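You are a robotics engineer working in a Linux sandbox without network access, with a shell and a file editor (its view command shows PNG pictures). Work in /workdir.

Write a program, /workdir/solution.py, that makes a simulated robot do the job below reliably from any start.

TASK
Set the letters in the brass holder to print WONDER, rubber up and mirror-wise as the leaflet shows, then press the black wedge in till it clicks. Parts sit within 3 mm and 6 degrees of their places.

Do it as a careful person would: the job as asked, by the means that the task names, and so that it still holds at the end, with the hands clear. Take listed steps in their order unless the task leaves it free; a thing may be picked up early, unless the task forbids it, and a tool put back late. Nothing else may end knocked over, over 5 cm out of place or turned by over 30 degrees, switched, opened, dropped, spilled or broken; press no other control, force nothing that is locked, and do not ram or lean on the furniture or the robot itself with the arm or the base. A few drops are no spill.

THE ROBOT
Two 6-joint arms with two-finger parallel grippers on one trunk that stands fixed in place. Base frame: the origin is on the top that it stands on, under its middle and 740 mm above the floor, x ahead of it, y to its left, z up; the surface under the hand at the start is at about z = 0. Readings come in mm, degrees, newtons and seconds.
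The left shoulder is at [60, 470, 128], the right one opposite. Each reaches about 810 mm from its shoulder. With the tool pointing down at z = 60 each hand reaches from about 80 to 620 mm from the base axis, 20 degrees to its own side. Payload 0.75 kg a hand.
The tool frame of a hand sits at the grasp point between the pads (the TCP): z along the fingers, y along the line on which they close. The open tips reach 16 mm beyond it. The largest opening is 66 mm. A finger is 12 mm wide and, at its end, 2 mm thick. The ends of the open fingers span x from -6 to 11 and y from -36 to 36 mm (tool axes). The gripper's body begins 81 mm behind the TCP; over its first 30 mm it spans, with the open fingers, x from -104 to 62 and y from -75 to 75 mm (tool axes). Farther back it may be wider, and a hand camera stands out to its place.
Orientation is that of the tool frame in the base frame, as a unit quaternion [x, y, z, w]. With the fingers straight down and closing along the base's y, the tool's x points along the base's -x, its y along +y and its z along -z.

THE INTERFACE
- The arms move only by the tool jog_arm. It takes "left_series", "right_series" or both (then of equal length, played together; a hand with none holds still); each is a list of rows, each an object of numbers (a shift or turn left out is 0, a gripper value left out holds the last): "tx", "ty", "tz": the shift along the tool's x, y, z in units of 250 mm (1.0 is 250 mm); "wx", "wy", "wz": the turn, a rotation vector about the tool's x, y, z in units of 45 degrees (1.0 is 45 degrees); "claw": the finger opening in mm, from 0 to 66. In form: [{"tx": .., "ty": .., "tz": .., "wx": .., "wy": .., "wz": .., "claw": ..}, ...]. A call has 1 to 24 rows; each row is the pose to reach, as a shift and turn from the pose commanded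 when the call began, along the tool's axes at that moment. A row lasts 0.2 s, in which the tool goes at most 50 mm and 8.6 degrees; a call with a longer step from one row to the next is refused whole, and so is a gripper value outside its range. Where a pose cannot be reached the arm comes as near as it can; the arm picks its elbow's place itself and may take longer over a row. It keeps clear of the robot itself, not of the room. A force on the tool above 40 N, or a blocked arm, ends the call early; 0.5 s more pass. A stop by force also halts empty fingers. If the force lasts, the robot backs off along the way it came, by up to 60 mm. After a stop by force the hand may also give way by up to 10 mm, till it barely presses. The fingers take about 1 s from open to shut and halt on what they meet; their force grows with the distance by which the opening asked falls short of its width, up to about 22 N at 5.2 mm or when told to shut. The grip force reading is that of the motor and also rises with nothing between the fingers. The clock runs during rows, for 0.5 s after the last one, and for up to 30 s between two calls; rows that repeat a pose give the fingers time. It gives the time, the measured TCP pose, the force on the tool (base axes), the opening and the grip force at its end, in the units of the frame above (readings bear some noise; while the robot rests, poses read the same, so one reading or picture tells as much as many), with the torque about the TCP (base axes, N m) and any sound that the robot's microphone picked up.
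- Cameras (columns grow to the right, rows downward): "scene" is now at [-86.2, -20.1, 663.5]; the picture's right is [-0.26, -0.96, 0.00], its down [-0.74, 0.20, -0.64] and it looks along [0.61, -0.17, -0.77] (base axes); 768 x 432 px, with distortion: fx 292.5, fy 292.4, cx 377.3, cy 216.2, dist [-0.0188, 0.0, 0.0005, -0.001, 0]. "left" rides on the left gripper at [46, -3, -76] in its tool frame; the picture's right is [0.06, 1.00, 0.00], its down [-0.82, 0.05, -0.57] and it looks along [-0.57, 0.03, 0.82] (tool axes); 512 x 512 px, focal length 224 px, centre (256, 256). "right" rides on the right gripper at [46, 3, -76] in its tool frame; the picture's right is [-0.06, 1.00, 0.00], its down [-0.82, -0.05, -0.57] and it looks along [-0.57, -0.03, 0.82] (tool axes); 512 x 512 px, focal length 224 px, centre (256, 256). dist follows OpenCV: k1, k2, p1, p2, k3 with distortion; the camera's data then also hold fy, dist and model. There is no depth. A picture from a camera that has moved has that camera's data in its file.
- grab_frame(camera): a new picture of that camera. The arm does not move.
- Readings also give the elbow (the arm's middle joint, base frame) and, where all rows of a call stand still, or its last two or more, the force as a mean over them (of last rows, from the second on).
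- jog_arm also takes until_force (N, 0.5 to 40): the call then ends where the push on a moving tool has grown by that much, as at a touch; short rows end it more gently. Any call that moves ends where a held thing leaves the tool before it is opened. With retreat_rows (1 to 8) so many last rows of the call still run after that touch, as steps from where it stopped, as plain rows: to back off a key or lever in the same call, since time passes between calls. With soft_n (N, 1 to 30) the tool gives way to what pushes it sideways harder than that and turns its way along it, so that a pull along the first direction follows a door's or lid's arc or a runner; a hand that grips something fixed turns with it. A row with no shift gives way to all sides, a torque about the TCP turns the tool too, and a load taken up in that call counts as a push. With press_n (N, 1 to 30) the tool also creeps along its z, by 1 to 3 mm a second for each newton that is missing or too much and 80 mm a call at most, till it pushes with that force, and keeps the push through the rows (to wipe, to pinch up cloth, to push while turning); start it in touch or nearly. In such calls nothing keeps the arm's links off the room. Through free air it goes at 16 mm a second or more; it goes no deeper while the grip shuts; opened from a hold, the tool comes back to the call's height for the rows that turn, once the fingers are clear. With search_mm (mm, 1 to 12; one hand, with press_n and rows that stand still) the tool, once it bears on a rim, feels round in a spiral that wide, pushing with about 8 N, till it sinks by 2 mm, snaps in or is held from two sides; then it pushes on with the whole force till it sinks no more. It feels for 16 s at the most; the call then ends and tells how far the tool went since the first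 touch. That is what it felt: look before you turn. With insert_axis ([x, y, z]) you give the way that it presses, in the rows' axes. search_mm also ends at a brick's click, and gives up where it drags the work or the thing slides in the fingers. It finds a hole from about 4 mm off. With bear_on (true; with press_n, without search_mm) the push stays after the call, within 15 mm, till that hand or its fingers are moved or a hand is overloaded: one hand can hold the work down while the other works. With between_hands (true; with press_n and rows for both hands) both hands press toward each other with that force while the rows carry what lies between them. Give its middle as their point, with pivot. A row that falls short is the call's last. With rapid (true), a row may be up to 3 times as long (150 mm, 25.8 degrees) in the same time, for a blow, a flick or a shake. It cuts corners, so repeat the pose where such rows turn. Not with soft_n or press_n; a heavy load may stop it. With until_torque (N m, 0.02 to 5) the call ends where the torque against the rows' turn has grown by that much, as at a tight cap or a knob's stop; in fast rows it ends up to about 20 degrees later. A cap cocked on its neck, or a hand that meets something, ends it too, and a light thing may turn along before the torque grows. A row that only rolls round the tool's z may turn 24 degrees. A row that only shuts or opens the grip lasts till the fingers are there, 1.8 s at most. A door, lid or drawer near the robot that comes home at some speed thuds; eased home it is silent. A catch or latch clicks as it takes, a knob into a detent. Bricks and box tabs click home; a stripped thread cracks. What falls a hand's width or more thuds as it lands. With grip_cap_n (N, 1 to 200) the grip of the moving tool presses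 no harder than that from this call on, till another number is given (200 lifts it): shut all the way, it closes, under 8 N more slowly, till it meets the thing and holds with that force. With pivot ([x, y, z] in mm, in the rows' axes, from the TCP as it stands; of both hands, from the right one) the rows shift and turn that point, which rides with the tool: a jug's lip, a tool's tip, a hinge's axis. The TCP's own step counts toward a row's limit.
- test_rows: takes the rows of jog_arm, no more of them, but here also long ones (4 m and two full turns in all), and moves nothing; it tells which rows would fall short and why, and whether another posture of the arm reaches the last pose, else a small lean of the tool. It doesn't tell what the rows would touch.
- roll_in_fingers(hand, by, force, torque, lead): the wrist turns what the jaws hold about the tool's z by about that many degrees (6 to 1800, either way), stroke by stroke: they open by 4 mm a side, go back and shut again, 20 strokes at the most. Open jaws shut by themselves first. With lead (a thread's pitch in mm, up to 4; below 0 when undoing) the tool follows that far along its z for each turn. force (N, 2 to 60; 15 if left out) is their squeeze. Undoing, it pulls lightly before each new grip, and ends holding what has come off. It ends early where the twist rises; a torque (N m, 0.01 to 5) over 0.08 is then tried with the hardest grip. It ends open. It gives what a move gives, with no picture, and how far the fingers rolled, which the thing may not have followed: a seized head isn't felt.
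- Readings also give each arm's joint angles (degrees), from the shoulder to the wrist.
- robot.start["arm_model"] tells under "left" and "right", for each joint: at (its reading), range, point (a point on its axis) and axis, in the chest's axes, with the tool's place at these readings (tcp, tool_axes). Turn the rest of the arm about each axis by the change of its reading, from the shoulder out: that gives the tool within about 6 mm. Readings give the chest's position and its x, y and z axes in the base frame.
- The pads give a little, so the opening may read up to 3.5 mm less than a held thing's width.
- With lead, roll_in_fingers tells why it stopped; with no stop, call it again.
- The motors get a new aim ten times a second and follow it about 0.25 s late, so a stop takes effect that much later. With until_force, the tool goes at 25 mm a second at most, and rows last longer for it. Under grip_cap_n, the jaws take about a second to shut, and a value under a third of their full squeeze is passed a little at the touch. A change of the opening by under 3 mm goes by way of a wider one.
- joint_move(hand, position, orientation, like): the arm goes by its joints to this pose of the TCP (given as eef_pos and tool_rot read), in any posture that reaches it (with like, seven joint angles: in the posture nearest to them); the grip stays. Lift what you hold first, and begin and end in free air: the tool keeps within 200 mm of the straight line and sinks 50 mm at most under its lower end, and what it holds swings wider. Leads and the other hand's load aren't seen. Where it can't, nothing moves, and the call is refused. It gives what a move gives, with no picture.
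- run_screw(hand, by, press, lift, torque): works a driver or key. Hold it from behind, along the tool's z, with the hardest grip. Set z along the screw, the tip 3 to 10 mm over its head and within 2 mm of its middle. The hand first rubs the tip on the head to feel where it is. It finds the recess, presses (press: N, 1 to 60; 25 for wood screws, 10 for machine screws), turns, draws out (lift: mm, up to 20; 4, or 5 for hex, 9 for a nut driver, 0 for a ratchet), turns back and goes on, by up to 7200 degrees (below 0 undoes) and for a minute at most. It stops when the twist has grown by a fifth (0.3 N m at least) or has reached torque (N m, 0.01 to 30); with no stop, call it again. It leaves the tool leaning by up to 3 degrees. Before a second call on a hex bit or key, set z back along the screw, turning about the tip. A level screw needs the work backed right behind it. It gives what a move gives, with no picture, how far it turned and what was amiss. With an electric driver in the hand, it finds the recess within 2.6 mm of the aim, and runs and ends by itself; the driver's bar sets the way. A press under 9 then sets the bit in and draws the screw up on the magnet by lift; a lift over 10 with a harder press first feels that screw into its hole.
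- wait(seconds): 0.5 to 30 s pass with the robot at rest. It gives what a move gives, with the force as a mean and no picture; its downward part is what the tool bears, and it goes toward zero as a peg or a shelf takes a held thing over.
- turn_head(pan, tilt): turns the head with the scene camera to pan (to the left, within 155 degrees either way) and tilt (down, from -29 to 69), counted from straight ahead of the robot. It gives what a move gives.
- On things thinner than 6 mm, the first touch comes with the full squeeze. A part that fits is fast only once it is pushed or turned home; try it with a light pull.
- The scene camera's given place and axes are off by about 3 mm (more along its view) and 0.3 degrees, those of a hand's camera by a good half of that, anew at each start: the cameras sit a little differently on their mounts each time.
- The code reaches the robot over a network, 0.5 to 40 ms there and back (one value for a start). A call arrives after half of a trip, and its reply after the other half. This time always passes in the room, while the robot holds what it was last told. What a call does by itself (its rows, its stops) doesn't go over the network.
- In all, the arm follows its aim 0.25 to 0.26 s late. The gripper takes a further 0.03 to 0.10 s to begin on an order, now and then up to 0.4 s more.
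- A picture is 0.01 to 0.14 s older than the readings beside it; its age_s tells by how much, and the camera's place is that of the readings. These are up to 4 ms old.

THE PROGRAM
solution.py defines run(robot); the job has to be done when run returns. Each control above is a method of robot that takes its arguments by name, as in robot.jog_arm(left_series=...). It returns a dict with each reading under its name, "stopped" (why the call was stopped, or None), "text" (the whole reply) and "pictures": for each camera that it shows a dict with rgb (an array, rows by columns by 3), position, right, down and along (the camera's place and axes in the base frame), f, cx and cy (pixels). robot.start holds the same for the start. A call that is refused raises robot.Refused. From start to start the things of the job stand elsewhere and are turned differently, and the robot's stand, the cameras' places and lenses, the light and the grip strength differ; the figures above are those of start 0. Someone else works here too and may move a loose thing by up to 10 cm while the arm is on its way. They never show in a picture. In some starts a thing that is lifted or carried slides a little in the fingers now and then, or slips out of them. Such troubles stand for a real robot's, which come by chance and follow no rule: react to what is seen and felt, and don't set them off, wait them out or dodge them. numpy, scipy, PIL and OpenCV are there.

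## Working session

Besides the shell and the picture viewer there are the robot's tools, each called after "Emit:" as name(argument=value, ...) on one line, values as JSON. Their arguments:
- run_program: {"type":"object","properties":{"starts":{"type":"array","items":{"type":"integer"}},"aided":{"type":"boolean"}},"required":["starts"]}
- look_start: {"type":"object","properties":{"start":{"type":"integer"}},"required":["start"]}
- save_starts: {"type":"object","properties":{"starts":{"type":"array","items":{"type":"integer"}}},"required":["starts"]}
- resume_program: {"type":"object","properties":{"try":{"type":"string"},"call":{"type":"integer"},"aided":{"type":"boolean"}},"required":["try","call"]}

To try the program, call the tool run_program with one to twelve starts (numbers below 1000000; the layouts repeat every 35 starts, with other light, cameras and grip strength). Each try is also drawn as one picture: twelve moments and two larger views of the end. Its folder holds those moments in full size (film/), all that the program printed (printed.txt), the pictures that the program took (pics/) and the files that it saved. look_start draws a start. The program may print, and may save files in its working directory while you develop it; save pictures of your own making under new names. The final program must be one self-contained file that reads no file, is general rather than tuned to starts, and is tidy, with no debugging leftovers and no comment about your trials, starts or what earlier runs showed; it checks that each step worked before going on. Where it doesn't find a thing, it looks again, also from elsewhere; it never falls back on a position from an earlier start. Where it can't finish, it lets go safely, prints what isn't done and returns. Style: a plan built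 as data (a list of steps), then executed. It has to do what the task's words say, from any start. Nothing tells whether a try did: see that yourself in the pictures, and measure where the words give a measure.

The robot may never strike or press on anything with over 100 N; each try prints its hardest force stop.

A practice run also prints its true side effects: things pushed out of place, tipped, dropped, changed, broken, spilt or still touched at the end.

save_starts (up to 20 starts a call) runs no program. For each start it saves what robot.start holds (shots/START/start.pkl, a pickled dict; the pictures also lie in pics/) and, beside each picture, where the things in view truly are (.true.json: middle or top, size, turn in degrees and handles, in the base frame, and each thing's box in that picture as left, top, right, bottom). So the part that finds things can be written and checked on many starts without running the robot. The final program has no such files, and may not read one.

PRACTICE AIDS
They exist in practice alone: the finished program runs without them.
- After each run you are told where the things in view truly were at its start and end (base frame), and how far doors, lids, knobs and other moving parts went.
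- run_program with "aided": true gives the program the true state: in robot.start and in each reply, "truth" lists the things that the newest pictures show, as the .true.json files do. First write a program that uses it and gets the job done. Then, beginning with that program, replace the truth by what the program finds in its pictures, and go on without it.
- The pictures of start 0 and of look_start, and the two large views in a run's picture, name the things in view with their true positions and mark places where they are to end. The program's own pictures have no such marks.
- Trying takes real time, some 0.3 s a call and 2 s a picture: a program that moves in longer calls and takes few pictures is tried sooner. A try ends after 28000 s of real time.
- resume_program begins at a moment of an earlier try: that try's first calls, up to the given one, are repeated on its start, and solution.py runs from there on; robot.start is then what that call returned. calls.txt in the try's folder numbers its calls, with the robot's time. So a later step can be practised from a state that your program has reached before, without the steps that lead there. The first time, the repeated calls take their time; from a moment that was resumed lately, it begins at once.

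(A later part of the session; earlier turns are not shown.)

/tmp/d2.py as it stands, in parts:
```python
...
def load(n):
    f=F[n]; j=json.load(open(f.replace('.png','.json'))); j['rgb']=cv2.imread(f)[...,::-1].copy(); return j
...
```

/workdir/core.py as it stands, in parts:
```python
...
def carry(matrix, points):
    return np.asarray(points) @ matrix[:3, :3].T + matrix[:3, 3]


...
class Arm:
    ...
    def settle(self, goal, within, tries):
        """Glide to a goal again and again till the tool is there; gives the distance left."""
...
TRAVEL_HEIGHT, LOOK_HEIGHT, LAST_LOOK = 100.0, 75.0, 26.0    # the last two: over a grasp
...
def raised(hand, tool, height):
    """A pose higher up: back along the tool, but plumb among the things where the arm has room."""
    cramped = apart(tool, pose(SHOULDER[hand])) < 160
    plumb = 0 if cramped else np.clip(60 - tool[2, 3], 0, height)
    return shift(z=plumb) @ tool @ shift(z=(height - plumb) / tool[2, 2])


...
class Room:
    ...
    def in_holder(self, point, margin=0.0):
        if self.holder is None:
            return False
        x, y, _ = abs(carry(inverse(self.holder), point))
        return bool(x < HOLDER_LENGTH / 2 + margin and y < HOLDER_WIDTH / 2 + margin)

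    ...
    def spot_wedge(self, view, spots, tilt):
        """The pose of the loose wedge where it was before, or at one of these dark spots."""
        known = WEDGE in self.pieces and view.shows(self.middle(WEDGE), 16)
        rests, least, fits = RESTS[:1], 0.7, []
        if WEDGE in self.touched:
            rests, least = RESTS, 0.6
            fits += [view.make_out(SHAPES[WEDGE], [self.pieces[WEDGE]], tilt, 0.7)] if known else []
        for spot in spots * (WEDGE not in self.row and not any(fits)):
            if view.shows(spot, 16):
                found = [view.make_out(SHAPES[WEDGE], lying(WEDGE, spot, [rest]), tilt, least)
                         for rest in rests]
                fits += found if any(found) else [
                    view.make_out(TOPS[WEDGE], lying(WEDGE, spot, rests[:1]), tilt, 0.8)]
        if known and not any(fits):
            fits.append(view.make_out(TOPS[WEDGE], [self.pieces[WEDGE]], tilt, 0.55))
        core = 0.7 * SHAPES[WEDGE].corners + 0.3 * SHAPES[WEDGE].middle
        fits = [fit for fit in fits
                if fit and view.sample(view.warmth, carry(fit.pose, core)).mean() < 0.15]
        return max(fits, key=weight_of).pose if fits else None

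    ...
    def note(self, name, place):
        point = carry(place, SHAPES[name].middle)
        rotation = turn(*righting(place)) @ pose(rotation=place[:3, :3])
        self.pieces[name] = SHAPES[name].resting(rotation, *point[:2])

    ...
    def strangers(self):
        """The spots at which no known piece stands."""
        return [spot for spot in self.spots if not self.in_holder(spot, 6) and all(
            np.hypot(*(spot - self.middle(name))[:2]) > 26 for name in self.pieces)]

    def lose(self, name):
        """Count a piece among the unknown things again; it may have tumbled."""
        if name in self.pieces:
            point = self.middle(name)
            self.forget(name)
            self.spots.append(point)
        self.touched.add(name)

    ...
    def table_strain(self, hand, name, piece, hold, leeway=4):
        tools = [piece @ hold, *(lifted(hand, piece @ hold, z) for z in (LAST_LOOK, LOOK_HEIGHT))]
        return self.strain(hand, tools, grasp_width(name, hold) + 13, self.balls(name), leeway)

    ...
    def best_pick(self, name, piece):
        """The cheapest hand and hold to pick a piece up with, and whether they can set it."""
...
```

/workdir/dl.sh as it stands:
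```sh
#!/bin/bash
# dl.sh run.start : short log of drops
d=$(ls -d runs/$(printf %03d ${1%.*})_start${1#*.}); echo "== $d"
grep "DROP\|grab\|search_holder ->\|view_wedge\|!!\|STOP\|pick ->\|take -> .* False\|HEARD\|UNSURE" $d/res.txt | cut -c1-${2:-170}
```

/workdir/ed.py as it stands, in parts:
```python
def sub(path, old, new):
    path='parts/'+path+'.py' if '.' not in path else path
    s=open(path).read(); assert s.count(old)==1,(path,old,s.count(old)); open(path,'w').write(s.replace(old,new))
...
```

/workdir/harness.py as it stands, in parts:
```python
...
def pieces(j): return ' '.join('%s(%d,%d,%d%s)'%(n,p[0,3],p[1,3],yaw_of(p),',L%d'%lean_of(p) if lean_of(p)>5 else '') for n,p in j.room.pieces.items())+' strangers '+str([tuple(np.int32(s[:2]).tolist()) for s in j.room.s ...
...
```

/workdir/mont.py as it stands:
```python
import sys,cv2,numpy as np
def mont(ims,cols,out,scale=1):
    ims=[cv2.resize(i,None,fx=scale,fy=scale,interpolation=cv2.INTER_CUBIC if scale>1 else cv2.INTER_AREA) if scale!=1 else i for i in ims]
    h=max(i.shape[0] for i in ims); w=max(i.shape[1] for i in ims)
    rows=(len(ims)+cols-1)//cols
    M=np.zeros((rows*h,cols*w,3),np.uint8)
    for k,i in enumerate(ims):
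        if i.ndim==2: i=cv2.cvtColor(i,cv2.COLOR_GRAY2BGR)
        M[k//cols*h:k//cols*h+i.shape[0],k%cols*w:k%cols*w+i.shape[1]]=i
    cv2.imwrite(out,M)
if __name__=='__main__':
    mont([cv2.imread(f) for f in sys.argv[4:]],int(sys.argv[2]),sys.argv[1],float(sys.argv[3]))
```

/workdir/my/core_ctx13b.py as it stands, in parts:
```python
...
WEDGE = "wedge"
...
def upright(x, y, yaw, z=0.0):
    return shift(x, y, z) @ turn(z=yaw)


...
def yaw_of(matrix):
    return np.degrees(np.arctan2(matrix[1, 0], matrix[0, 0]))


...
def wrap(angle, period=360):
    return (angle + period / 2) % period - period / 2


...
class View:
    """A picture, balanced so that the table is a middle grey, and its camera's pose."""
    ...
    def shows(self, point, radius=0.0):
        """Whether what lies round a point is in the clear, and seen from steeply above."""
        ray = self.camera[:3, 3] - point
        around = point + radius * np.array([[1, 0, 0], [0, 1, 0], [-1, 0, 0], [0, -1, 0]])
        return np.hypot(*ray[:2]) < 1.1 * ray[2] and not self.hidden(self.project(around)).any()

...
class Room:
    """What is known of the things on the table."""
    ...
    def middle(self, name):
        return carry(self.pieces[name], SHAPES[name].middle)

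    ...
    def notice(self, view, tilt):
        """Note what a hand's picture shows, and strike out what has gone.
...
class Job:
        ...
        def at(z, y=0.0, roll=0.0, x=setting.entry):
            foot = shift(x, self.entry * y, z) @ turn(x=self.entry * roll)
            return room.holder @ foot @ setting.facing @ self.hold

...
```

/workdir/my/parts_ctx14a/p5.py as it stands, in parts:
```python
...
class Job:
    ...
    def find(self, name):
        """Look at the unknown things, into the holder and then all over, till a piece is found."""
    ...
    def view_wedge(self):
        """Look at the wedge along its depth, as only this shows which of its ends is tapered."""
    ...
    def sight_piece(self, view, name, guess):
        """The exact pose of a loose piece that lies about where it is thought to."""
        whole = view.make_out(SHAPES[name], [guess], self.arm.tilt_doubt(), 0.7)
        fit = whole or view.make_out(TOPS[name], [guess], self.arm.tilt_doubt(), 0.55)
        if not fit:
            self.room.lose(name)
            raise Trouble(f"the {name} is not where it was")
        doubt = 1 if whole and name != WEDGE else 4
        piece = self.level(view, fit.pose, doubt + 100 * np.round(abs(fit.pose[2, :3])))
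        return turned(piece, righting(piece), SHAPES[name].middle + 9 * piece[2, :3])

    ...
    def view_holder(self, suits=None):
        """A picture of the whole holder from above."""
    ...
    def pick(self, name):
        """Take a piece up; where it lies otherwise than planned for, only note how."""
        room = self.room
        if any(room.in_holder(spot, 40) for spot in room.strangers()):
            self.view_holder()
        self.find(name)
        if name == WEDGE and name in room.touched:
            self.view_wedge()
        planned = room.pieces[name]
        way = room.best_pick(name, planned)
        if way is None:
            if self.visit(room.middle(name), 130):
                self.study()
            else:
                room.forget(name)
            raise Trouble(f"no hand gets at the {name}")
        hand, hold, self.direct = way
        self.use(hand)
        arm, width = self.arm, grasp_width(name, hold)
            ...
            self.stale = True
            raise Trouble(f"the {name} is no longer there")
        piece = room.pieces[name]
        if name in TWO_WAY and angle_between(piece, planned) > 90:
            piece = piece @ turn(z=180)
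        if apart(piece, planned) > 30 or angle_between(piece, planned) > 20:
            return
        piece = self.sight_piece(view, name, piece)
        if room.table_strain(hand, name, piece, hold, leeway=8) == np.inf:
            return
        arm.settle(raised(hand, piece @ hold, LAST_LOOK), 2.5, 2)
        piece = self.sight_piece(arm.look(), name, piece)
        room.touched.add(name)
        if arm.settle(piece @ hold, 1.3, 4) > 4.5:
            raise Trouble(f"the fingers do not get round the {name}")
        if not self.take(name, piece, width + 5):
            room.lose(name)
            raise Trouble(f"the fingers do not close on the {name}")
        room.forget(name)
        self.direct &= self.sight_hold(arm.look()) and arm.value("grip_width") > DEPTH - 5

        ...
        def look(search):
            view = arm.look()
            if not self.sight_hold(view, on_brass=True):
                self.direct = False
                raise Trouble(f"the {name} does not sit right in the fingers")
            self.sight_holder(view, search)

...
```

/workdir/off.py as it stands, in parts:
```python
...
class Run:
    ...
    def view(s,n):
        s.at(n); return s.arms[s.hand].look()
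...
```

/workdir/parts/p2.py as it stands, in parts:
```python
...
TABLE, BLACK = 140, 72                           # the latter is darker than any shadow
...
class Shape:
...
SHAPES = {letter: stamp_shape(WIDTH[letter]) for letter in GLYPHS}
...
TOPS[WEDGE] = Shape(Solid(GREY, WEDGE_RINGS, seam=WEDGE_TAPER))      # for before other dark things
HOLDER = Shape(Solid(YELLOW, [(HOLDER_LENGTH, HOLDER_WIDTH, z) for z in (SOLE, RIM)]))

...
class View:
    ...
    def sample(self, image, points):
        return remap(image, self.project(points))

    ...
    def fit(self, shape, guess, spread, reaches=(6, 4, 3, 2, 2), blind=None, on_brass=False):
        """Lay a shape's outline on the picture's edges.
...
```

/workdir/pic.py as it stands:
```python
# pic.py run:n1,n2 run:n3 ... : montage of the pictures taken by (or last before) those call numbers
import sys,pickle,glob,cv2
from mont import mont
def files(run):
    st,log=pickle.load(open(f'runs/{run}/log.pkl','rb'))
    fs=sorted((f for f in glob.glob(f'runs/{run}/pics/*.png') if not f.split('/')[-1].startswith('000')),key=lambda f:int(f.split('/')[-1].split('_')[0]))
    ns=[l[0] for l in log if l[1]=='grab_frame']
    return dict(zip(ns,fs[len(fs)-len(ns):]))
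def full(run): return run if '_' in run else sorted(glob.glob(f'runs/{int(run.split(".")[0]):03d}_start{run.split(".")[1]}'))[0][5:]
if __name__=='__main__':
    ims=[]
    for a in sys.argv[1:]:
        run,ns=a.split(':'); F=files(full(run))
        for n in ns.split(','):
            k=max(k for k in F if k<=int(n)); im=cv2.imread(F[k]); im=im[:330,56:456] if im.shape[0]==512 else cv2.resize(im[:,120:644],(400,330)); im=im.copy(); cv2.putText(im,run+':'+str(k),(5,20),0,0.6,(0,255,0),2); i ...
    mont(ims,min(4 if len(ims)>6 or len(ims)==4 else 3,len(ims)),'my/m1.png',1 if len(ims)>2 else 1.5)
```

```bash
cd /workdir && ls runs | sed 's/_start.*//' | uniq -c | tail -22 | tr '\n' ' '; cat > b4.py <<'E'
# wedge detection regression: old threshold against new, on all study pictures of logged runs
from off import *
import glob,core,importlib.util
spec=importlib.util.spec_from_file_location('old','my/core_ctx13b.py'); old=importlib.util.module_from_spec(spec); spec.loader.exec_module(old)
new_fe=View.find_edges
import collections; C=collections.Counter()
for d in sorted(sum((glob.glob('runs/%s_start*'%a) for a in sys.argv[1:]),[])):
    if not glob.glob(d+'/log.pkl'): continue
    r=Run('%d.%s'%(int(d[5:8]),d.split('start')[1]))
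    rec=pickle.load(open(d+'/rec.pkl','rb'))
    last=-100
    for l in r.lines:
        if ' study ->' not in l: continue
        n=int(l.split()[0])
        if n not in r.F or n>1700: continue
        T=[t for q in r.log if q[0]<=n for t in (q[3].get('truth') or []) if t['name']=='locking wedge']
        if not T: continue
        T=T[-1]
        r.at(n); r.arms[r.hand].offsets=np.array(l.split('off [')[1].split(']')[0].split(),float); v=r.view(n)
        out=[]
        for fe in (old.View.find_edges,new_fe):
            View.find_edges=fe
            room=Room(r.arms); room.leaflet=upright(440,-200,0); room.wall=-600
            st=[s for s in rec if s[0]<=n]; 
            if st: room.holder,room.row,room.slack=st[-1][4]['holder'],st[-1][4]['row'],st[-1][4]['slack']
            room.read=lambda *a:[]
            room.notice(v,0.7)
            w=room.pieces.get(WEDGE)
            if w is None: out.append('miss' if v.shows(np.array(T['centre']),25) and T['foot_top_z'][0]<2 else '-')
            else:
                e=np.linalg.norm(room.middle(WEDGE)[:2]-T['centre'][:2]); y=abs(wrap(yaw_of(w)-T['yaw'],180))
                out.append('ok' if e<28 and y<12 else 'yaw' if e<28 else 'FALSE')
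        C[tuple(out)]+=1
        if out[0]!=out[1] or out[1] in('FALSE','yaw'): print(d,n,out,flush=True)
print(C)
E
(timeout 560 python3 b4.py 051 > my/b4a.txt 2>&1 &) ; timeout 560 python3 b4.py 034 033 > my/b4b.txt 2>&1; sleep 5; tail -30 my/b4a.txt my/b4b.txt
```

```text
     12 028       6 029       6 030       4 031       6 032       4 033      12 034      12 035      12 036       1 037      12 038       1 040       3 042       1 043       1 044       1 045       1 046       1 047       1 048       3 049       1 050      12 051 tail: option used in invalid context -- 3
```

```bash
cd /workdir && cat my/b4a.txt my/b4b.txt; pgrep -f b4.py
```

```text
runs/051_start228 702 ['miss', 'ok']
runs/051_start228 1497 ['miss', 'ok']
runs/051_start228 1656 ['miss', 'ok']
Counter({('-', '-'): 132, ('ok', 'ok'): 44, ('miss', 'miss'): 8, ('miss', 'ok'): 3})
runs/033_start12 517 ['miss', 'yaw']
runs/033_start12 520 ['yaw', 'yaw']
runs/033_start12 541 ['yaw', 'yaw']
runs/033_start8 292 ['yaw', 'yaw']
Counter({('-', '-'): 317, ('ok', 'ok'): 88, ('miss', 'miss'): 9, ('yaw', 'yaw'): 3, ('miss', 'yaw'): 1})
```

```bash
cd /workdir && python3 - <<'E'
from ed import *
sub('p5','''        """Take a piece up; where it lies otherwise than planned for, only note how."""
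        room = self.room
        if any(room.in_holder(spot, 40) for spot in room.strangers()):
            self.view_holder()
        self.find(name)
        if name == WEDGE and name in room.touched:
            self.view_wedge()
        planned = room.pieces[name]
        way = room.best_pick(name, planned)
''','''        """Find a piece and go for it."""
        room = self.room
        if any(room.in_holder(spot, 40) for spot in room.strangers()):
            self.view_holder()
        self.find(name)
        if name == WEDGE and name in room.touched:
            self.view_wedge()
        self.fetch(name)

    def fetch(self, name, replans=2):
        """Take a piece up; where it lies otherwise than planned for, only note how."""
        room, planned = self.room, self.room.pieces[name]
        way = room.best_pick(name, planned)
''')
sub('p5','''        if room.table_strain(hand, name, piece, hold, leeway=8) == np.inf:
            return
        arm.settle(raised(hand, piece @ hold, LAST_LOOK), 2.5, 2)
        piece = self.sight_piece(arm.look(), name, piece)
''','''        if room.table_strain(hand, name, piece, hold, leeway=8) == np.inf:
            room.note(name, piece)
            if replans:
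                room.failed.pop()
                self.fetch(name, replans - 1)
            return
        arm.settle(raised(hand, piece @ hold, LAST_LOOK), 2.5, 2)
        piece = self.sight_piece(arm.look(), name, piece)
''')
sub('p5','''        if not fit:
            self.room.lose(name)
''','''        if not fit:
            if name == WEDGE and view.sample(view.grey, carry(guess, WEDGE_CORE)).max() < BLACK + 15:
                return guess                     # its edges are lost in the shade
            self.room.lose(name)
''')
sub('p4','''        core = 0.7 * SHAPES[WEDGE].corners + 0.3 * SHAPES[WEDGE].middle
        fits = [fit for fit in fits
                if fit and view.sample(view.warmth, carry(fit.pose, core)).mean() < 0.15]
''','''        fits = [fit for fit in fits
                if fit and view.sample(view.warmth, carry(fit.pose, WEDGE_CORE)).mean() < 0.15]
''')
sub('p2','''HOLDER = Shape(''','''WEDGE_CORE = 0.7 * SHAPES[WEDGE].corners + 0.3 * SHAPES[WEDGE].middle
HOLDER = Shape(''')
E
sed -i 's/            if name == WEDGE and view.sample(view.grey, carry(guess, WEDGE_CORE)).max() < BLACK + 15:/            if name == WEDGE and view.sample(view.grey, carry(guess, WEDGE_CORE)).mean() < BLACK:/' parts/p5.py
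./mk.sh; cat > b5.py <<'E'
from off import *
import glob
for d in sorted(glob.glob('runs/051_start*')):
    r=Run('%d.%s'%(int(d[5:8]),d.split('start')[1])); rec=pickle.load(open(d+'/rec.pkl','rb')); o=[]
    for n,name,a,k,st in rec:
        if name=='sight_piece' and a[0]==WEDGE and n<1700:
            v=r.view(max(m for m in r.F if m<=n)); v.camera=st['camera']
            g=v.sample(v.grey,carry(a[1],WEDGE_CORE)); o.append('%d/%d'%(g.mean(),g.max()))
    print(d,o)
E
python3 b5.py
```

```text
runs/051_start215 ['51/54', '46/52']
runs/051_start217 ['55/62', '46/67', '47/51', '42/54']
runs/051_start219 ['58/67', '52/73']
runs/051_start223 ['55/59', '39/45']
runs/051_start225 ['54/62', '53/65', '49/52', '45/49']
runs/051_start228 ['47/71', '44/77', '50/85', '48/82', '47/73', '43/53', '47/54']
runs/051_start231 ['48/50', '38/48']
runs/051_start233 ['51/55', '46/52']
runs/051_start235 ['46/49', '43/44']
runs/051_start237 ['57/59', '56/61', '49/51', '45/47']
runs/051_start239 ['43/65', '26/59']
runs/051_start241 ['47/50', '39/46', '40/72', '34/69']
```

Emit:
run_program(starts=[228,263,298,270,272,276], aided=true)

```text
start 228: the program ran to its end; ended at 417 s after 1172 calls; force stops 0; side effects: none; picture: runs/052_start228/film.png
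truly, at the start (base frame, mm): brass letter holder middle [229.0, -312.0, 12.0], turned 49.0 degrees; letter r stamp middle [344.0, -374.0, 16.0], turned 166.0 degrees; letter e stamp middle [383.0, -166.0, 16.0], turned -100.0 degrees; letter d stamp middle [248.0, -208.0, 16.0], turned -144.0 degrees; letter n stamp middle [321.0, -109.0, 16.0], turned -84.0 degrees; letter o stamp middle [341.0, -330.0, 16.0], turned 37.0 degrees; letter w stamp middle [382.0, -78.0, 16.0], turned 163.0 degrees; locking wedge middle [179.0, -419.0, 14.0], turned -35.0 degrees; shrine column middle [423.0, 345.0, 69.0], turned -90.0 degrees; letter s stamp middle [338.0, -460.0, 16.0], turned -90.0 degrees; shrine plinth middle [318.0, 495.0, 10.0], turned -90.0 degrees; shrine column middle [423.0, 285.0, 69.0], turned -90.0 degrees; column stand middle [423.0, 315.0, 10.0], turned -90.0 degrees; leaflet middle [627.0, 495.0, 133.0], turned -90.0 degrees; shrine roof middle [298.0, 270.0, 22.0], turned -90.0 degrees; leaflet middle [613.0, -275.0, 133.0], turned -94.0 degrees
truly, at the end (base frame, mm): brass letter holder middle [223.0, -319.0, 12.0], turned 49.0 degrees; letter r stamp middle [185.0, -363.0, 27.0], turned 49.0 degrees; letter e stamp middle [195.0, -351.0, 27.0], turned 49.0 degrees; letter d stamp middle [206.0, -339.0, 27.0], turned 49.0 degrees; letter n stamp middle [218.0, -324.0, 27.0], turned 49.0 degrees; letter o stamp middle [232.0, -309.0, 27.0], turned 49.0 degrees; letter w stamp middle [247.0, -290.0, 27.0], turned 49.0 degrees; locking wedge middle [262.0, -273.0, 25.0], turned 49.0 degrees; shrine column middle [423.0, 345.0, 69.0], turned -90.0 degrees; shrine plinth middle [318.0, 495.0, 10.0], turned -90.0 degrees; letter s stamp middle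 [338.0, -460.0, 16.0], turned -90.0 degrees; shrine column middle [423.0, 285.0, 69.0], turned -90.0 degrees; column stand middle [423.0, 315.0, 10.0], turned -90.0 degrees; leaflet middle [627.0, 495.0, 133.0], turned -90.0 degrees; shrine roof middle [298.0, 270.0, 22.0], turned -90.0 degrees; brass finial middle [413.0, 220.0, 15.0], turned -90.0 degrees
Trying to press the wedge in till it clicks: no hand gets at the wedge.
Trying to press the wedge in till it clicks: the wedge is no longer there.
Trying to press the wedge in till it clicks: no hand gets at the wedge.
WONDER is set and the wedge has clicked.
calls 1172 clock 417.3 cpu 25

start 263: the program ran to its end; ended at 382 s after 479 calls; force stops 0; side effects: none; picture: runs/052_start263/film.png
truly, at the start (base frame, mm): brass letter holder middle [229.0, -312.0, 12.0], turned 49.0 degrees; letter r stamp middle [344.0, -374.0, 16.0], turned 166.0 degrees; letter e stamp middle [383.0, -166.0, 16.0], turned -100.0 degrees; letter d stamp middle [248.0, -208.0, 16.0], turned -144.0 degrees; letter n stamp middle [321.0, -109.0, 16.0], turned -84.0 degrees; letter o stamp middle [341.0, -330.0, 16.0], turned 37.0 degrees; letter w stamp middle [382.0, -78.0, 16.0], turned 163.0 degrees; locking wedge middle [179.0, -419.0, 14.0], turned -35.0 degrees; shrine column middle [423.0, 345.0, 69.0], turned -90.0 degrees; letter s stamp middle [338.0, -460.0, 16.0], turned -90.0 degrees; shrine plinth middle [318.0, 495.0, 10.0], turned -90.0 degrees; shrine column middle [423.0, 285.0, 69.0], turned -90.0 degrees; column stand middle [423.0, 315.0, 10.0], turned -90.0 degrees; leaflet middle [627.0, 495.0, 133.0], turned -90.0 degrees; shrine roof middle [298.0, 270.0, 22.0], turned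 -90.0 degrees; leaflet middle [613.0, -275.0, 133.0], turned -94.0 degrees
truly, at the end (base frame, mm): brass letter holder middle [227.0, -314.0, 12.0], turned 49.0 degrees; letter r stamp middle [188.0, -358.0, 27.0], turned 49.0 degrees; letter e stamp middle [199.0, -347.0, 27.0], turned 49.0 degrees; letter d stamp middle [210.0, -334.0, 27.0], turned 49.0 degrees; letter n stamp middle [222.0, -320.0, 27.0], turned 49.0 degrees; letter o stamp middle [236.0, -305.0, 27.0], turned 49.0 degrees; letter w stamp middle [251.0, -286.0, 27.0], turned 49.0 degrees; locking wedge middle [266.0, -269.0, 25.0], turned 49.0 degrees; shrine column middle [423.0, 345.0, 69.0], turned -90.0 degrees; shrine plinth middle [318.0, 495.0, 10.0], turned -90.0 degrees; letter s stamp middle [338.0, -460.0, 16.0], turned -90.0 degrees; shrine column middle [423.0, 285.0, 69.0], turned -90.0 degrees; column stand middle [423.0, 315.0, 10.0], turned -90.0 degrees; leaflet middle [627.0, 495.0, 133.0], turned -90.0 degrees; shrine roof middle [298.0, 270.0, 22.0], turned -90.0 degrees; brass finial middle [413.0, 220.0, 15.0], turned -90.0 degrees
WONDER is set and the wedge has clicked.
calls 479 clock 381.5 cpu 20

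start 298: the program ran to its end; ended at 824 s after 792 calls; force stops 0; side effects: none; picture: runs/052_start298/film.png
truly, at the start (base frame, mm): brass letter holder middle [229.0, -312.0, 12.0], turned 49.0 degrees; letter r stamp middle [344.0, -374.0, 16.0], turned 166.0 degrees; letter e stamp middle [383.0, -166.0, 16.0], turned -100.0 degrees; letter d stamp middle [248.0, -208.0, 16.0], turned -144.0 degrees; letter n stamp middle [321.0, -109.0, 16.0], turned -84.0 degrees; letter o stamp middle [341.0, -330.0, 16.0], turned 37.0 degrees; letter w stamp middle [382.0, -78.0, 16.0], turned 163.0 degrees; locking wedge middle [179.0, -419.0, 14.0], turned -35.0 degrees; letter s stamp middle [338.0, -460.0, 16.0], turned -90.0 degrees; letter a stamp middle [268.0, -70.0, 16.0], turned -90.0 degrees; brass finial middle [413.0, 170.0, 15.0], turned -90.0 degrees; leaflet middle [613.0, -275.0, 133.0], turned -94.0 degrees; brass finial middle [413.0, 220.0, 15.0], turned -90.0 degrees; plum paint tub middle [678.0, -545.0, 23.0], turned -105.0 degrees; shrine roof middle [298.0, 270.0, 22.0], turned -90.0 degrees; shrine column middle [423.0, 285.0, 69.0], turned -90.0 degrees
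truly, at the end (base frame, mm): brass letter holder middle [225.0, -317.0, 12.0], turned 49.0 degrees; letter r stamp middle [187.0, -361.0, 27.0], turned 49.0 degrees; letter e stamp middle [198.0, -349.0, 27.0], turned 49.0 degrees; letter d stamp middle [208.0, -337.0, 27.0], turned 49.0 degrees; letter n stamp middle [221.0, -323.0, 27.0], turned 49.0 degrees; letter o stamp middle [234.0, -307.0, 27.0], turned 49.0 degrees; letter w stamp middle [250.0, -289.0, 27.0], turned 49.0 degrees; locking wedge middle [264.0, -272.0, 25.0], turned -131.0 degrees; shrine column middle [423.0, 345.0, 69.0], turned -90.0 degrees; letter s stamp middle [338.0, -460.0, 16.0], turned -90.0 degrees; shrine plinth middle [318.0, 495.0, 10.0], turned -90.0 degrees; shrine column middle [423.0, 285.0, 69.0], turned -90.0 degrees; leaflet middle [627.0, 495.0, 133.0], turned -90.0 degrees; column stand middle [423.0, 315.0, 10.0], turned -90.0 degrees; shrine roof middle [298.0, 270.0, 22.0], turned -90.0 degrees; leaflet middle [613.0, -275.0, 133.0], turned -94.0 degrees
Trying to set the D: stopped in row 9 (right hand): the held thing left the tool; the commanded pose is now the measured one.
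Trying to set the D: the D is not where it was.
Trying to set the D: the D is no longer there.
Trying to set the D: the D is not where it was.
Trying to set the D: the D is no longer there.
WONDER is set and the wedge has clicked.
calls 792 clock 823.8 cpu 58

start 270: the program ran to its end; ended at 314 s after 292 calls; force stops 0; side effects: none; picture: runs/052_start270/film.png
truly, at the start (base frame, mm): brass letter holder middle [377.0, -199.0, 12.0], turned -160.0 degrees; letter r stamp middle [410.0, -482.0, 16.0], turned 171.0 degrees; letter e stamp middle [152.0, -240.0, 16.0], turned 43.0 degrees; letter d stamp middle [197.0, -63.0, 16.0], turned 163.0 degrees; letter n stamp middle [392.0, -296.0, 16.0], turned -131.0 degrees; letter o stamp middle [259.0, -219.0, 16.0], turned 20.0 degrees; letter w stamp middle [234.0, 91.0, 16.0], turned 140.0 degrees; locking wedge middle [221.0, -439.0, 14.0], turned 151.0 degrees; shrine column middle [423.0, 395.0, 69.0], turned -90.0 degrees; shrine column middle [423.0, 335.0, 69.0], turned -90.0 degrees; letter s stamp middle [338.0, -410.0, 16.0], turned -90.0 degrees; shrine plinth middle [318.0, 545.0, 10.0], turned -90.0 degrees; column stand middle [423.0, 365.0, 10.0], turned -90.0 degrees; leaflet middle [627.0, 545.0, 133.0], turned -90.0 degrees; shrine roof middle [298.0, 320.0, 22.0], turned -90.0 degrees; brass finial middle [413.0, 270.0, 15.0], turned -90.0 degrees
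truly, at the end (base frame, mm): brass letter holder middle [377.0, -199.0, 12.0], turned -160.0 degrees; letter r stamp middle [432.0, -178.0, 27.0], turned -160.0 degrees; letter e stamp middle [417.0, -184.0, 27.0], turned -160.0 degrees; letter d stamp middle [402.0, -189.0, 27.0], turned -160.0 degrees; letter n stamp middle [384.0, -196.0, 27.0], turned 20.0 degrees; letter o stamp middle [365.0, -203.0, 27.0], turned -160.0 degrees; letter w stamp middle [342.0, -211.0, 27.0], turned -160.0 degrees; locking wedge middle [321.0, -219.0, 25.0], turned 20.0 degrees; letter s stamp middle [338.0, -410.0, 16.0], turned -90.0 degrees; shrine column middle [423.0, 395.0, 69.0], turned -90.0 degrees; shrine column middle [423.0, 335.0, 69.0], turned -90.0 degrees; shrine plinth middle [318.0, 545.0, 10.0], turned -90.0 degrees; column stand middle [423.0, 365.0, 10.0], turned -90.0 degrees; leaflet middle [627.0, 545.0, 133.0], turned -90.0 degrees; shrine roof middle [298.0, 320.0, 22.0], turned -90.0 degrees; brass finial middle [413.0, 270.0, 15.0], turned -90.0 degrees
WONDER is set and the wedge has clicked.
calls 292 clock 313.6 cpu 12

start 272: the program ran to its end; ended at 345 s after 299 calls; force stops 0; side effects: none; picture: runs/052_start272/film.png
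truly, at the start (base frame, mm): brass letter holder middle [420.0, -405.0, 12.0], turned -120.0 degrees; letter r stamp middle [367.0, -299.0, 16.0], turned -12.0 degrees; letter e stamp middle [248.0, -153.0, 16.0], turned -12.0 degrees; letter d stamp middle [323.0, -259.0, 16.0], turned 117.0 degrees; letter n stamp middle [218.0, -360.0, 16.0], turned 5.0 degrees; letter o stamp middle [271.0, -84.0, 16.0], turned 119.0 degrees; letter w stamp middle [265.0, 44.0, 16.0], turned -47.0 degrees; locking wedge middle [209.0, -486.0, 14.0], turned -69.0 degrees; letter a stamp middle [268.0, -20.0, 16.0], turned -90.0 degrees; letter s stamp middle [338.0, -410.0, 16.0], turned -90.0 degrees; brass finial middle [413.0, 220.0, 15.0], turned -90.0 degrees; brass finial middle [413.0, 270.0, 15.0], turned -90.0 degrees; leaflet middle [606.0, -181.0, 133.0], turned -90.0 degrees; shrine roof middle [298.0, 320.0, 22.0], turned -90.0 degrees; shrine column middle [423.0, 335.0, 69.0], turned -90.0 degrees; column stand middle [423.0, 365.0, 10.0], turned -90.0 degrees
truly, at the end (base frame, mm): brass letter holder middle [420.0, -405.0, 12.0], turned -120.0 degrees; letter r stamp middle [449.0, -354.0, 27.0], turned -120.0 degrees; letter e stamp middle [442.0, -368.0, 27.0], turned -120.0 degrees; letter d stamp middle [433.0, -382.0, 27.0], turned -120.0 degrees; letter n stamp middle [424.0, -399.0, 27.0], turned -120.0 degrees; letter o stamp middle [414.0, -417.0, 27.0], turned -120.0 degrees; letter w stamp middle [402.0, -438.0, 27.0], turned -120.0 degrees; locking wedge middle [390.0, -457.0, 25.0], turned -120.0 degrees; shrine column middle [423.0, 395.0, 69.0], turned -90.0 degrees; shrine column middle [423.0, 335.0, 69.0], turned -90.0 degrees;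 letter s stamp middle [338.0, -410.0, 16.0], turned -90.0 degrees; column stand middle [423.0, 365.0, 10.0], turned -90.0 degrees; shrine plinth middle [318.0, 545.0, 10.0], turned -90.0 degrees; leaflet middle [626.0, 545.0, 133.0], turned -90.0 degrees; shrine roof middle [298.0, 320.0, 22.0], turned -90.0 degrees; brass finial middle [413.0, 270.0, 15.0], turned -90.0 degrees
WONDER is set and the wedge has clicked.
calls 299 clock 345.0 cpu 12

start 276: the program ran to its end; ended at 385 s after 331 calls; force stops 0; side effects: none; picture: runs/052_start276/film.png
truly, at the start (base frame, mm): brass letter holder middle [88.0, -231.0, 12.0], turned -128.0 degrees; letter r stamp middle [344.0, -112.0, 16.0], turned -125.0 degrees; letter e stamp middle [138.0, -119.0, 16.0], turned -51.0 degrees; letter d stamp middle [205.0, -238.0, 16.0], turned 123.0 degrees; letter n stamp middle [280.0, -346.0, 16.0], turned 64.0 degrees; letter o stamp middle [363.0, -288.0, 16.0], turned 5.0 degrees; letter w stamp middle [372.0, -60.0, 16.0], turned 67.0 degrees; locking wedge middle [70.0, -354.0, 14.0], turned 115.0 degrees; shrine column middle [323.0, 395.0, 69.0], turned -90.0 degrees; leaflet middle [527.0, 545.0, 133.0], turned -90.0 degrees; shrine column middle [323.0, 335.0, 69.0], turned -90.0 degrees; column stand middle [323.0, 365.0, 10.0], turned -90.0 degrees; letter s stamp middle [238.0, -410.0, 16.0], turned -90.0 degrees; plum paint tub middle [578.0, -495.0, 23.0], turned -105.0 degrees; shrine plinth middle [218.0, 545.0, 10.0], turned -90.0 degrees; brass finial middle [313.0, 270.0, 15.0], turned -90.0 degrees
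truly, at the end (base frame, mm): brass letter holder middle [88.0, -231.0, 12.0], turned -127.0 degrees; letter r stamp middle [124.0, -185.0, 27.0], turned -127.0 degrees; letter e stamp middle [114.0, -197.0, 27.0], turned -127.0 degrees; letter d stamp middle [104.0, -210.0, 27.0], turned -127.0 degrees; letter n stamp middle [93.0, -225.0, 27.0], turned -127.0 degrees; letter o stamp middle [80.0, -241.0, 27.0], turned 53.0 degrees; letter w stamp middle [66.0, -261.0, 27.0], turned -127.0 degrees; locking wedge middle [52.0, -279.0, 25.0], turned 53.0 degrees; shrine column middle [323.0, 395.0, 69.0], turned -90.0 degrees; leaflet middle [527.0, 545.0, 133.0], turned -90.0 degrees; shrine column middle [323.0, 335.0, 69.0], turned -90.0 degrees; column stand middle [323.0, 365.0, 10.0], turned -90.0 degrees; letter s stamp middle [238.0, -410.0, 16.0], turned -90.0 degrees; shrine plinth middle [218.0, 545.0, 10.0], turned -90.0 degrees; plum paint tub middle [578.0, -495.0, 23.0], turned -105.0 degrees; brass finial middle [313.0, 270.0, 15.0], turned -90.0 degrees
WONDER is set and the wedge has clicked.
calls 331 clock 385.3 cpu 17
```

```bash
cd /workdir && cp core.py my/core_ctx14a.py; awk '$1>=240' runs/052_start228/res.txt | grep -v "push\|fit make_out" | cut -c1-170 | head -50; echo; ./dl.sh 52.298 | cut -c1-170
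```

```text
343   280   study -> wedge(188,-429,145) S(346,-469,91) A(273,-74,-91) strangers [(338, -136)] off [-0.6 -0.3 -0.3  5.1 -0.9  0.6]
343   280   sight_piece -> [ 170.9 -427.6   -4.3] [  0.    0.  143.8] true [ 179. -419.    0.] [  0.   0. -35.]
458   292   study -> wedge(185,-429,145) S(346,-469,91) A(273,-74,-91) strangers [(338, -136)] off [-0.6 -0.3 -0.3  5.1 -0.9  0.6]
458   292   !! pick no hand gets at the wedge
458   292  recover 
459   295  pick wedge
591   302   study -> A(273,-74,-91) S(339,-469,91) strangers [(338, -136)] off [-0.6 -0.3 -0.3  5.1 -0.9  0.6]
591   302   !! pick the wedge is no longer there
591   302  recover 
595   306  survey -> A(273,-74,-91) S(339,-469,91) strangers [(338, -136), (172, -414)] H [ 219.1 -320.4    0. ] [ 0.   0.  49.3]
595   306  pick wedge
597   308   sight_holder -> [ 232.3 -327.2   -3.4] [-0.   0.  50.5] 
698   320   study -> A(273,-74,-91) S(339,-469,91) wedge(189,-429,145) strangers [(338, -136)] off [-0.6 -0.2 -0.2  5.1 -0.8  0.6]
698   320   sight_piece -> [ 170.1 -427.1   -4.4] [  0.   -0.  145.5] true [ 179. -419.    0.] [  0.   0. -35.]
810   329   study -> A(273,-74,-91) S(339,-469,91) wedge(185,-429,146) strangers [(338, -136)] off [-0.6 -0.2 -0.2  5.1 -0.8  0.6]
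810   329   !! pick no hand gets at the wedge
810   329  recover 
811   331  pick wedge
980   341   study -> A(273,-74,-91) S(339,-469,91) wedge(176,-431,146) strangers [(338, -136)] off [-0.6 -0.2 -0.2  5.1 -0.8  0.6]
980   341   sight_piece -> [ 176.1 -431.3   -3.1] [  0.   -0.  146.8] true [ 179. -419.    0.] [  0.   0. -35.]
1123   353   study -> A(273,-74,-91) wedge(179,-430,145) S(341,-469,91) strangers [(338, -136)] off [-0.6 -0.2 -0.2  5.1 -0.9  0.3]
1123   353   sight_piece -> [ 180.5 -429.7   -0.8] [  0.    0.  145.4] true [ 179. -419.    0.] [  0.   0. -35.]
1128   356   sight_piece -> [ 179.3 -430.8   -0.3] [  0.    0.  146.3] true [ 179. -419.    0.] [  0.   0. -35.]
1132   362   take -> wedge True w 24.6
1133   362  pick -> wedge right w 24.6 direct 0 hold [-8.7 -5.2 30.4] pitch 34
1133   362  put_down wedge
1145   380  put_down -> A(273,-74,-91) S(341,-469,91) wedge(230,-150,146) strangers [(338, -136)]
1145   380  pick wedge
1147   382   study -> S(341,-469,91) A(272,-75,-88) wedge(235,-147,145) strangers [(338, -136)] off [-0.6 -0.2 -0.2  5.1 -0.9  0.3]
1147   382   view_wedge -> lean 0 [ 235.7 -147.9    0. ] [  0.   -0.  145.5] [[230.0, -140.0, 14.0], 0, -36.0]
1149   385   study -> S(341,-469,91) wedge(239,-143,146) A(276,-70,-88) strangers [(338, -136)] off [-0.6 -0.2 -0.2  5.1 -0.9  0.3]
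1149   385   sight_piece -> [ 239.  -143.6   -4.4] [ -0.    0.  146.2] true [ 230. -140.    0.] [  0.   0. -36.]
1151   387   sight_piece -> [ 237.8 -143.2   -4.8] [ -0.   -0.  146.1] true [ 230. -140.    0.] [  0.   0. -36.]
1154   392   take -> wedge True w 20.9
1155   392  pick -> wedge right w 20.9 direct 1 hold [-8.5 -0.1 33.6] pitch 1
1155   392  insert wedge cost 0.0 slack 0 entry 0
1157   396   sight_holder -> piece [26.2 -1.2 60.3] [ -0.6  -0.2 179.5] TRUE wedge dxyz [24.1 -2.2 60. ] yaw 0 tilt 1
1160   399   sight_holder -> piece [ 1.   2.1 30.9] [   0.1    8.  -179.7] TRUE wedge dxyz [ 0.8  0.1 30. ] yaw 0 tilt 6
1165   406   HEARD snap [1.1, 0.9, 7.4] [0.4, 0.0, 0.7]
1171   414  sight_holder -> [ 231.6 -326.6   -3. ] [-0.  -0.  50.8] 
1171   414  check_row -> slack 0.0 TRUE wedge dxyz [ 1.6  0.7 11. ] yaw 0 tilt 0

== runs/052_start298
 50    30  pick -> R right w 20.7 direct 1 hold [ 4.   0.1 31.2] pitch -2
 94    75  pick -> E right w 20.9 direct 1 hold [-3.2  0.2 31.3] pitch -3
135   122  pick -> D right w 20.7 direct 1 hold [-2.9 -0.2 31.4] pitch 0
136   124   STOP stopped in row 9 (right hand): the held thing left the tool; the commanded pose is now the measured one
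136   124   !! insert stopped in row 9 (right hand): the held thing left the tool; the commanded pose is now the measured one
152   150   search_holder -> TRUE in holder [116.7 108.1  16. ] tilt 180
184   196   !! pick the D is not where it was
204   232   search_holder -> TRUE in holder [116.7 108.1  16. ] tilt 180
312   358   !! pick the D is no longer there
336   403   search_holder -> TRUE in holder [116.7 108.1  16. ] tilt 180
357   437   !! pick the D is not where it was
384   481  pick -> D right w 16.8 direct 0 hold [-0.1  4.3 -2. ] pitch 146
404   507   !! pick the D is no longer there
438   560  pick -> D right w 16.8 direct 0 hold [-0.1 16.6 19.6] pitch 56
460   582  pick -> None right w 34.9 direct 1 hold None
473   596  pick -> D right w 20.9 direct 1 hold [ 4.7  0.1 32.1] pitch -1
501   632  pick -> N right w 20.7 direct 1 hold [-3.3 -0.3 33.2] pitch 0
527   671  pick -> O right w 20.7 direct 1 hold [ 3.9  0.1 32.2] pitch -0
554   710  pick -> W right w 20.7 direct 1 hold [ 4.   0.3 32. ] pitch -1
749   756  pick -> wedge right w 24.5 direct 0 hold [-12.1  -7.   36.4] pitch 26
762   777   view_wedge -> lean 0 [345.6 -94.2   0. ] [ 0.  -0.  88.8] [[342.0, -91.0, 14.0], 0, 86.0]
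771   793  pick -> wedge right w 20.7 direct 1 hold [-7.4 -0.1 32.8] pitch 1
785   812   HEARD snap [-1.0, -0.8, 9.3] [0.6, 0.9, -0.2]
```

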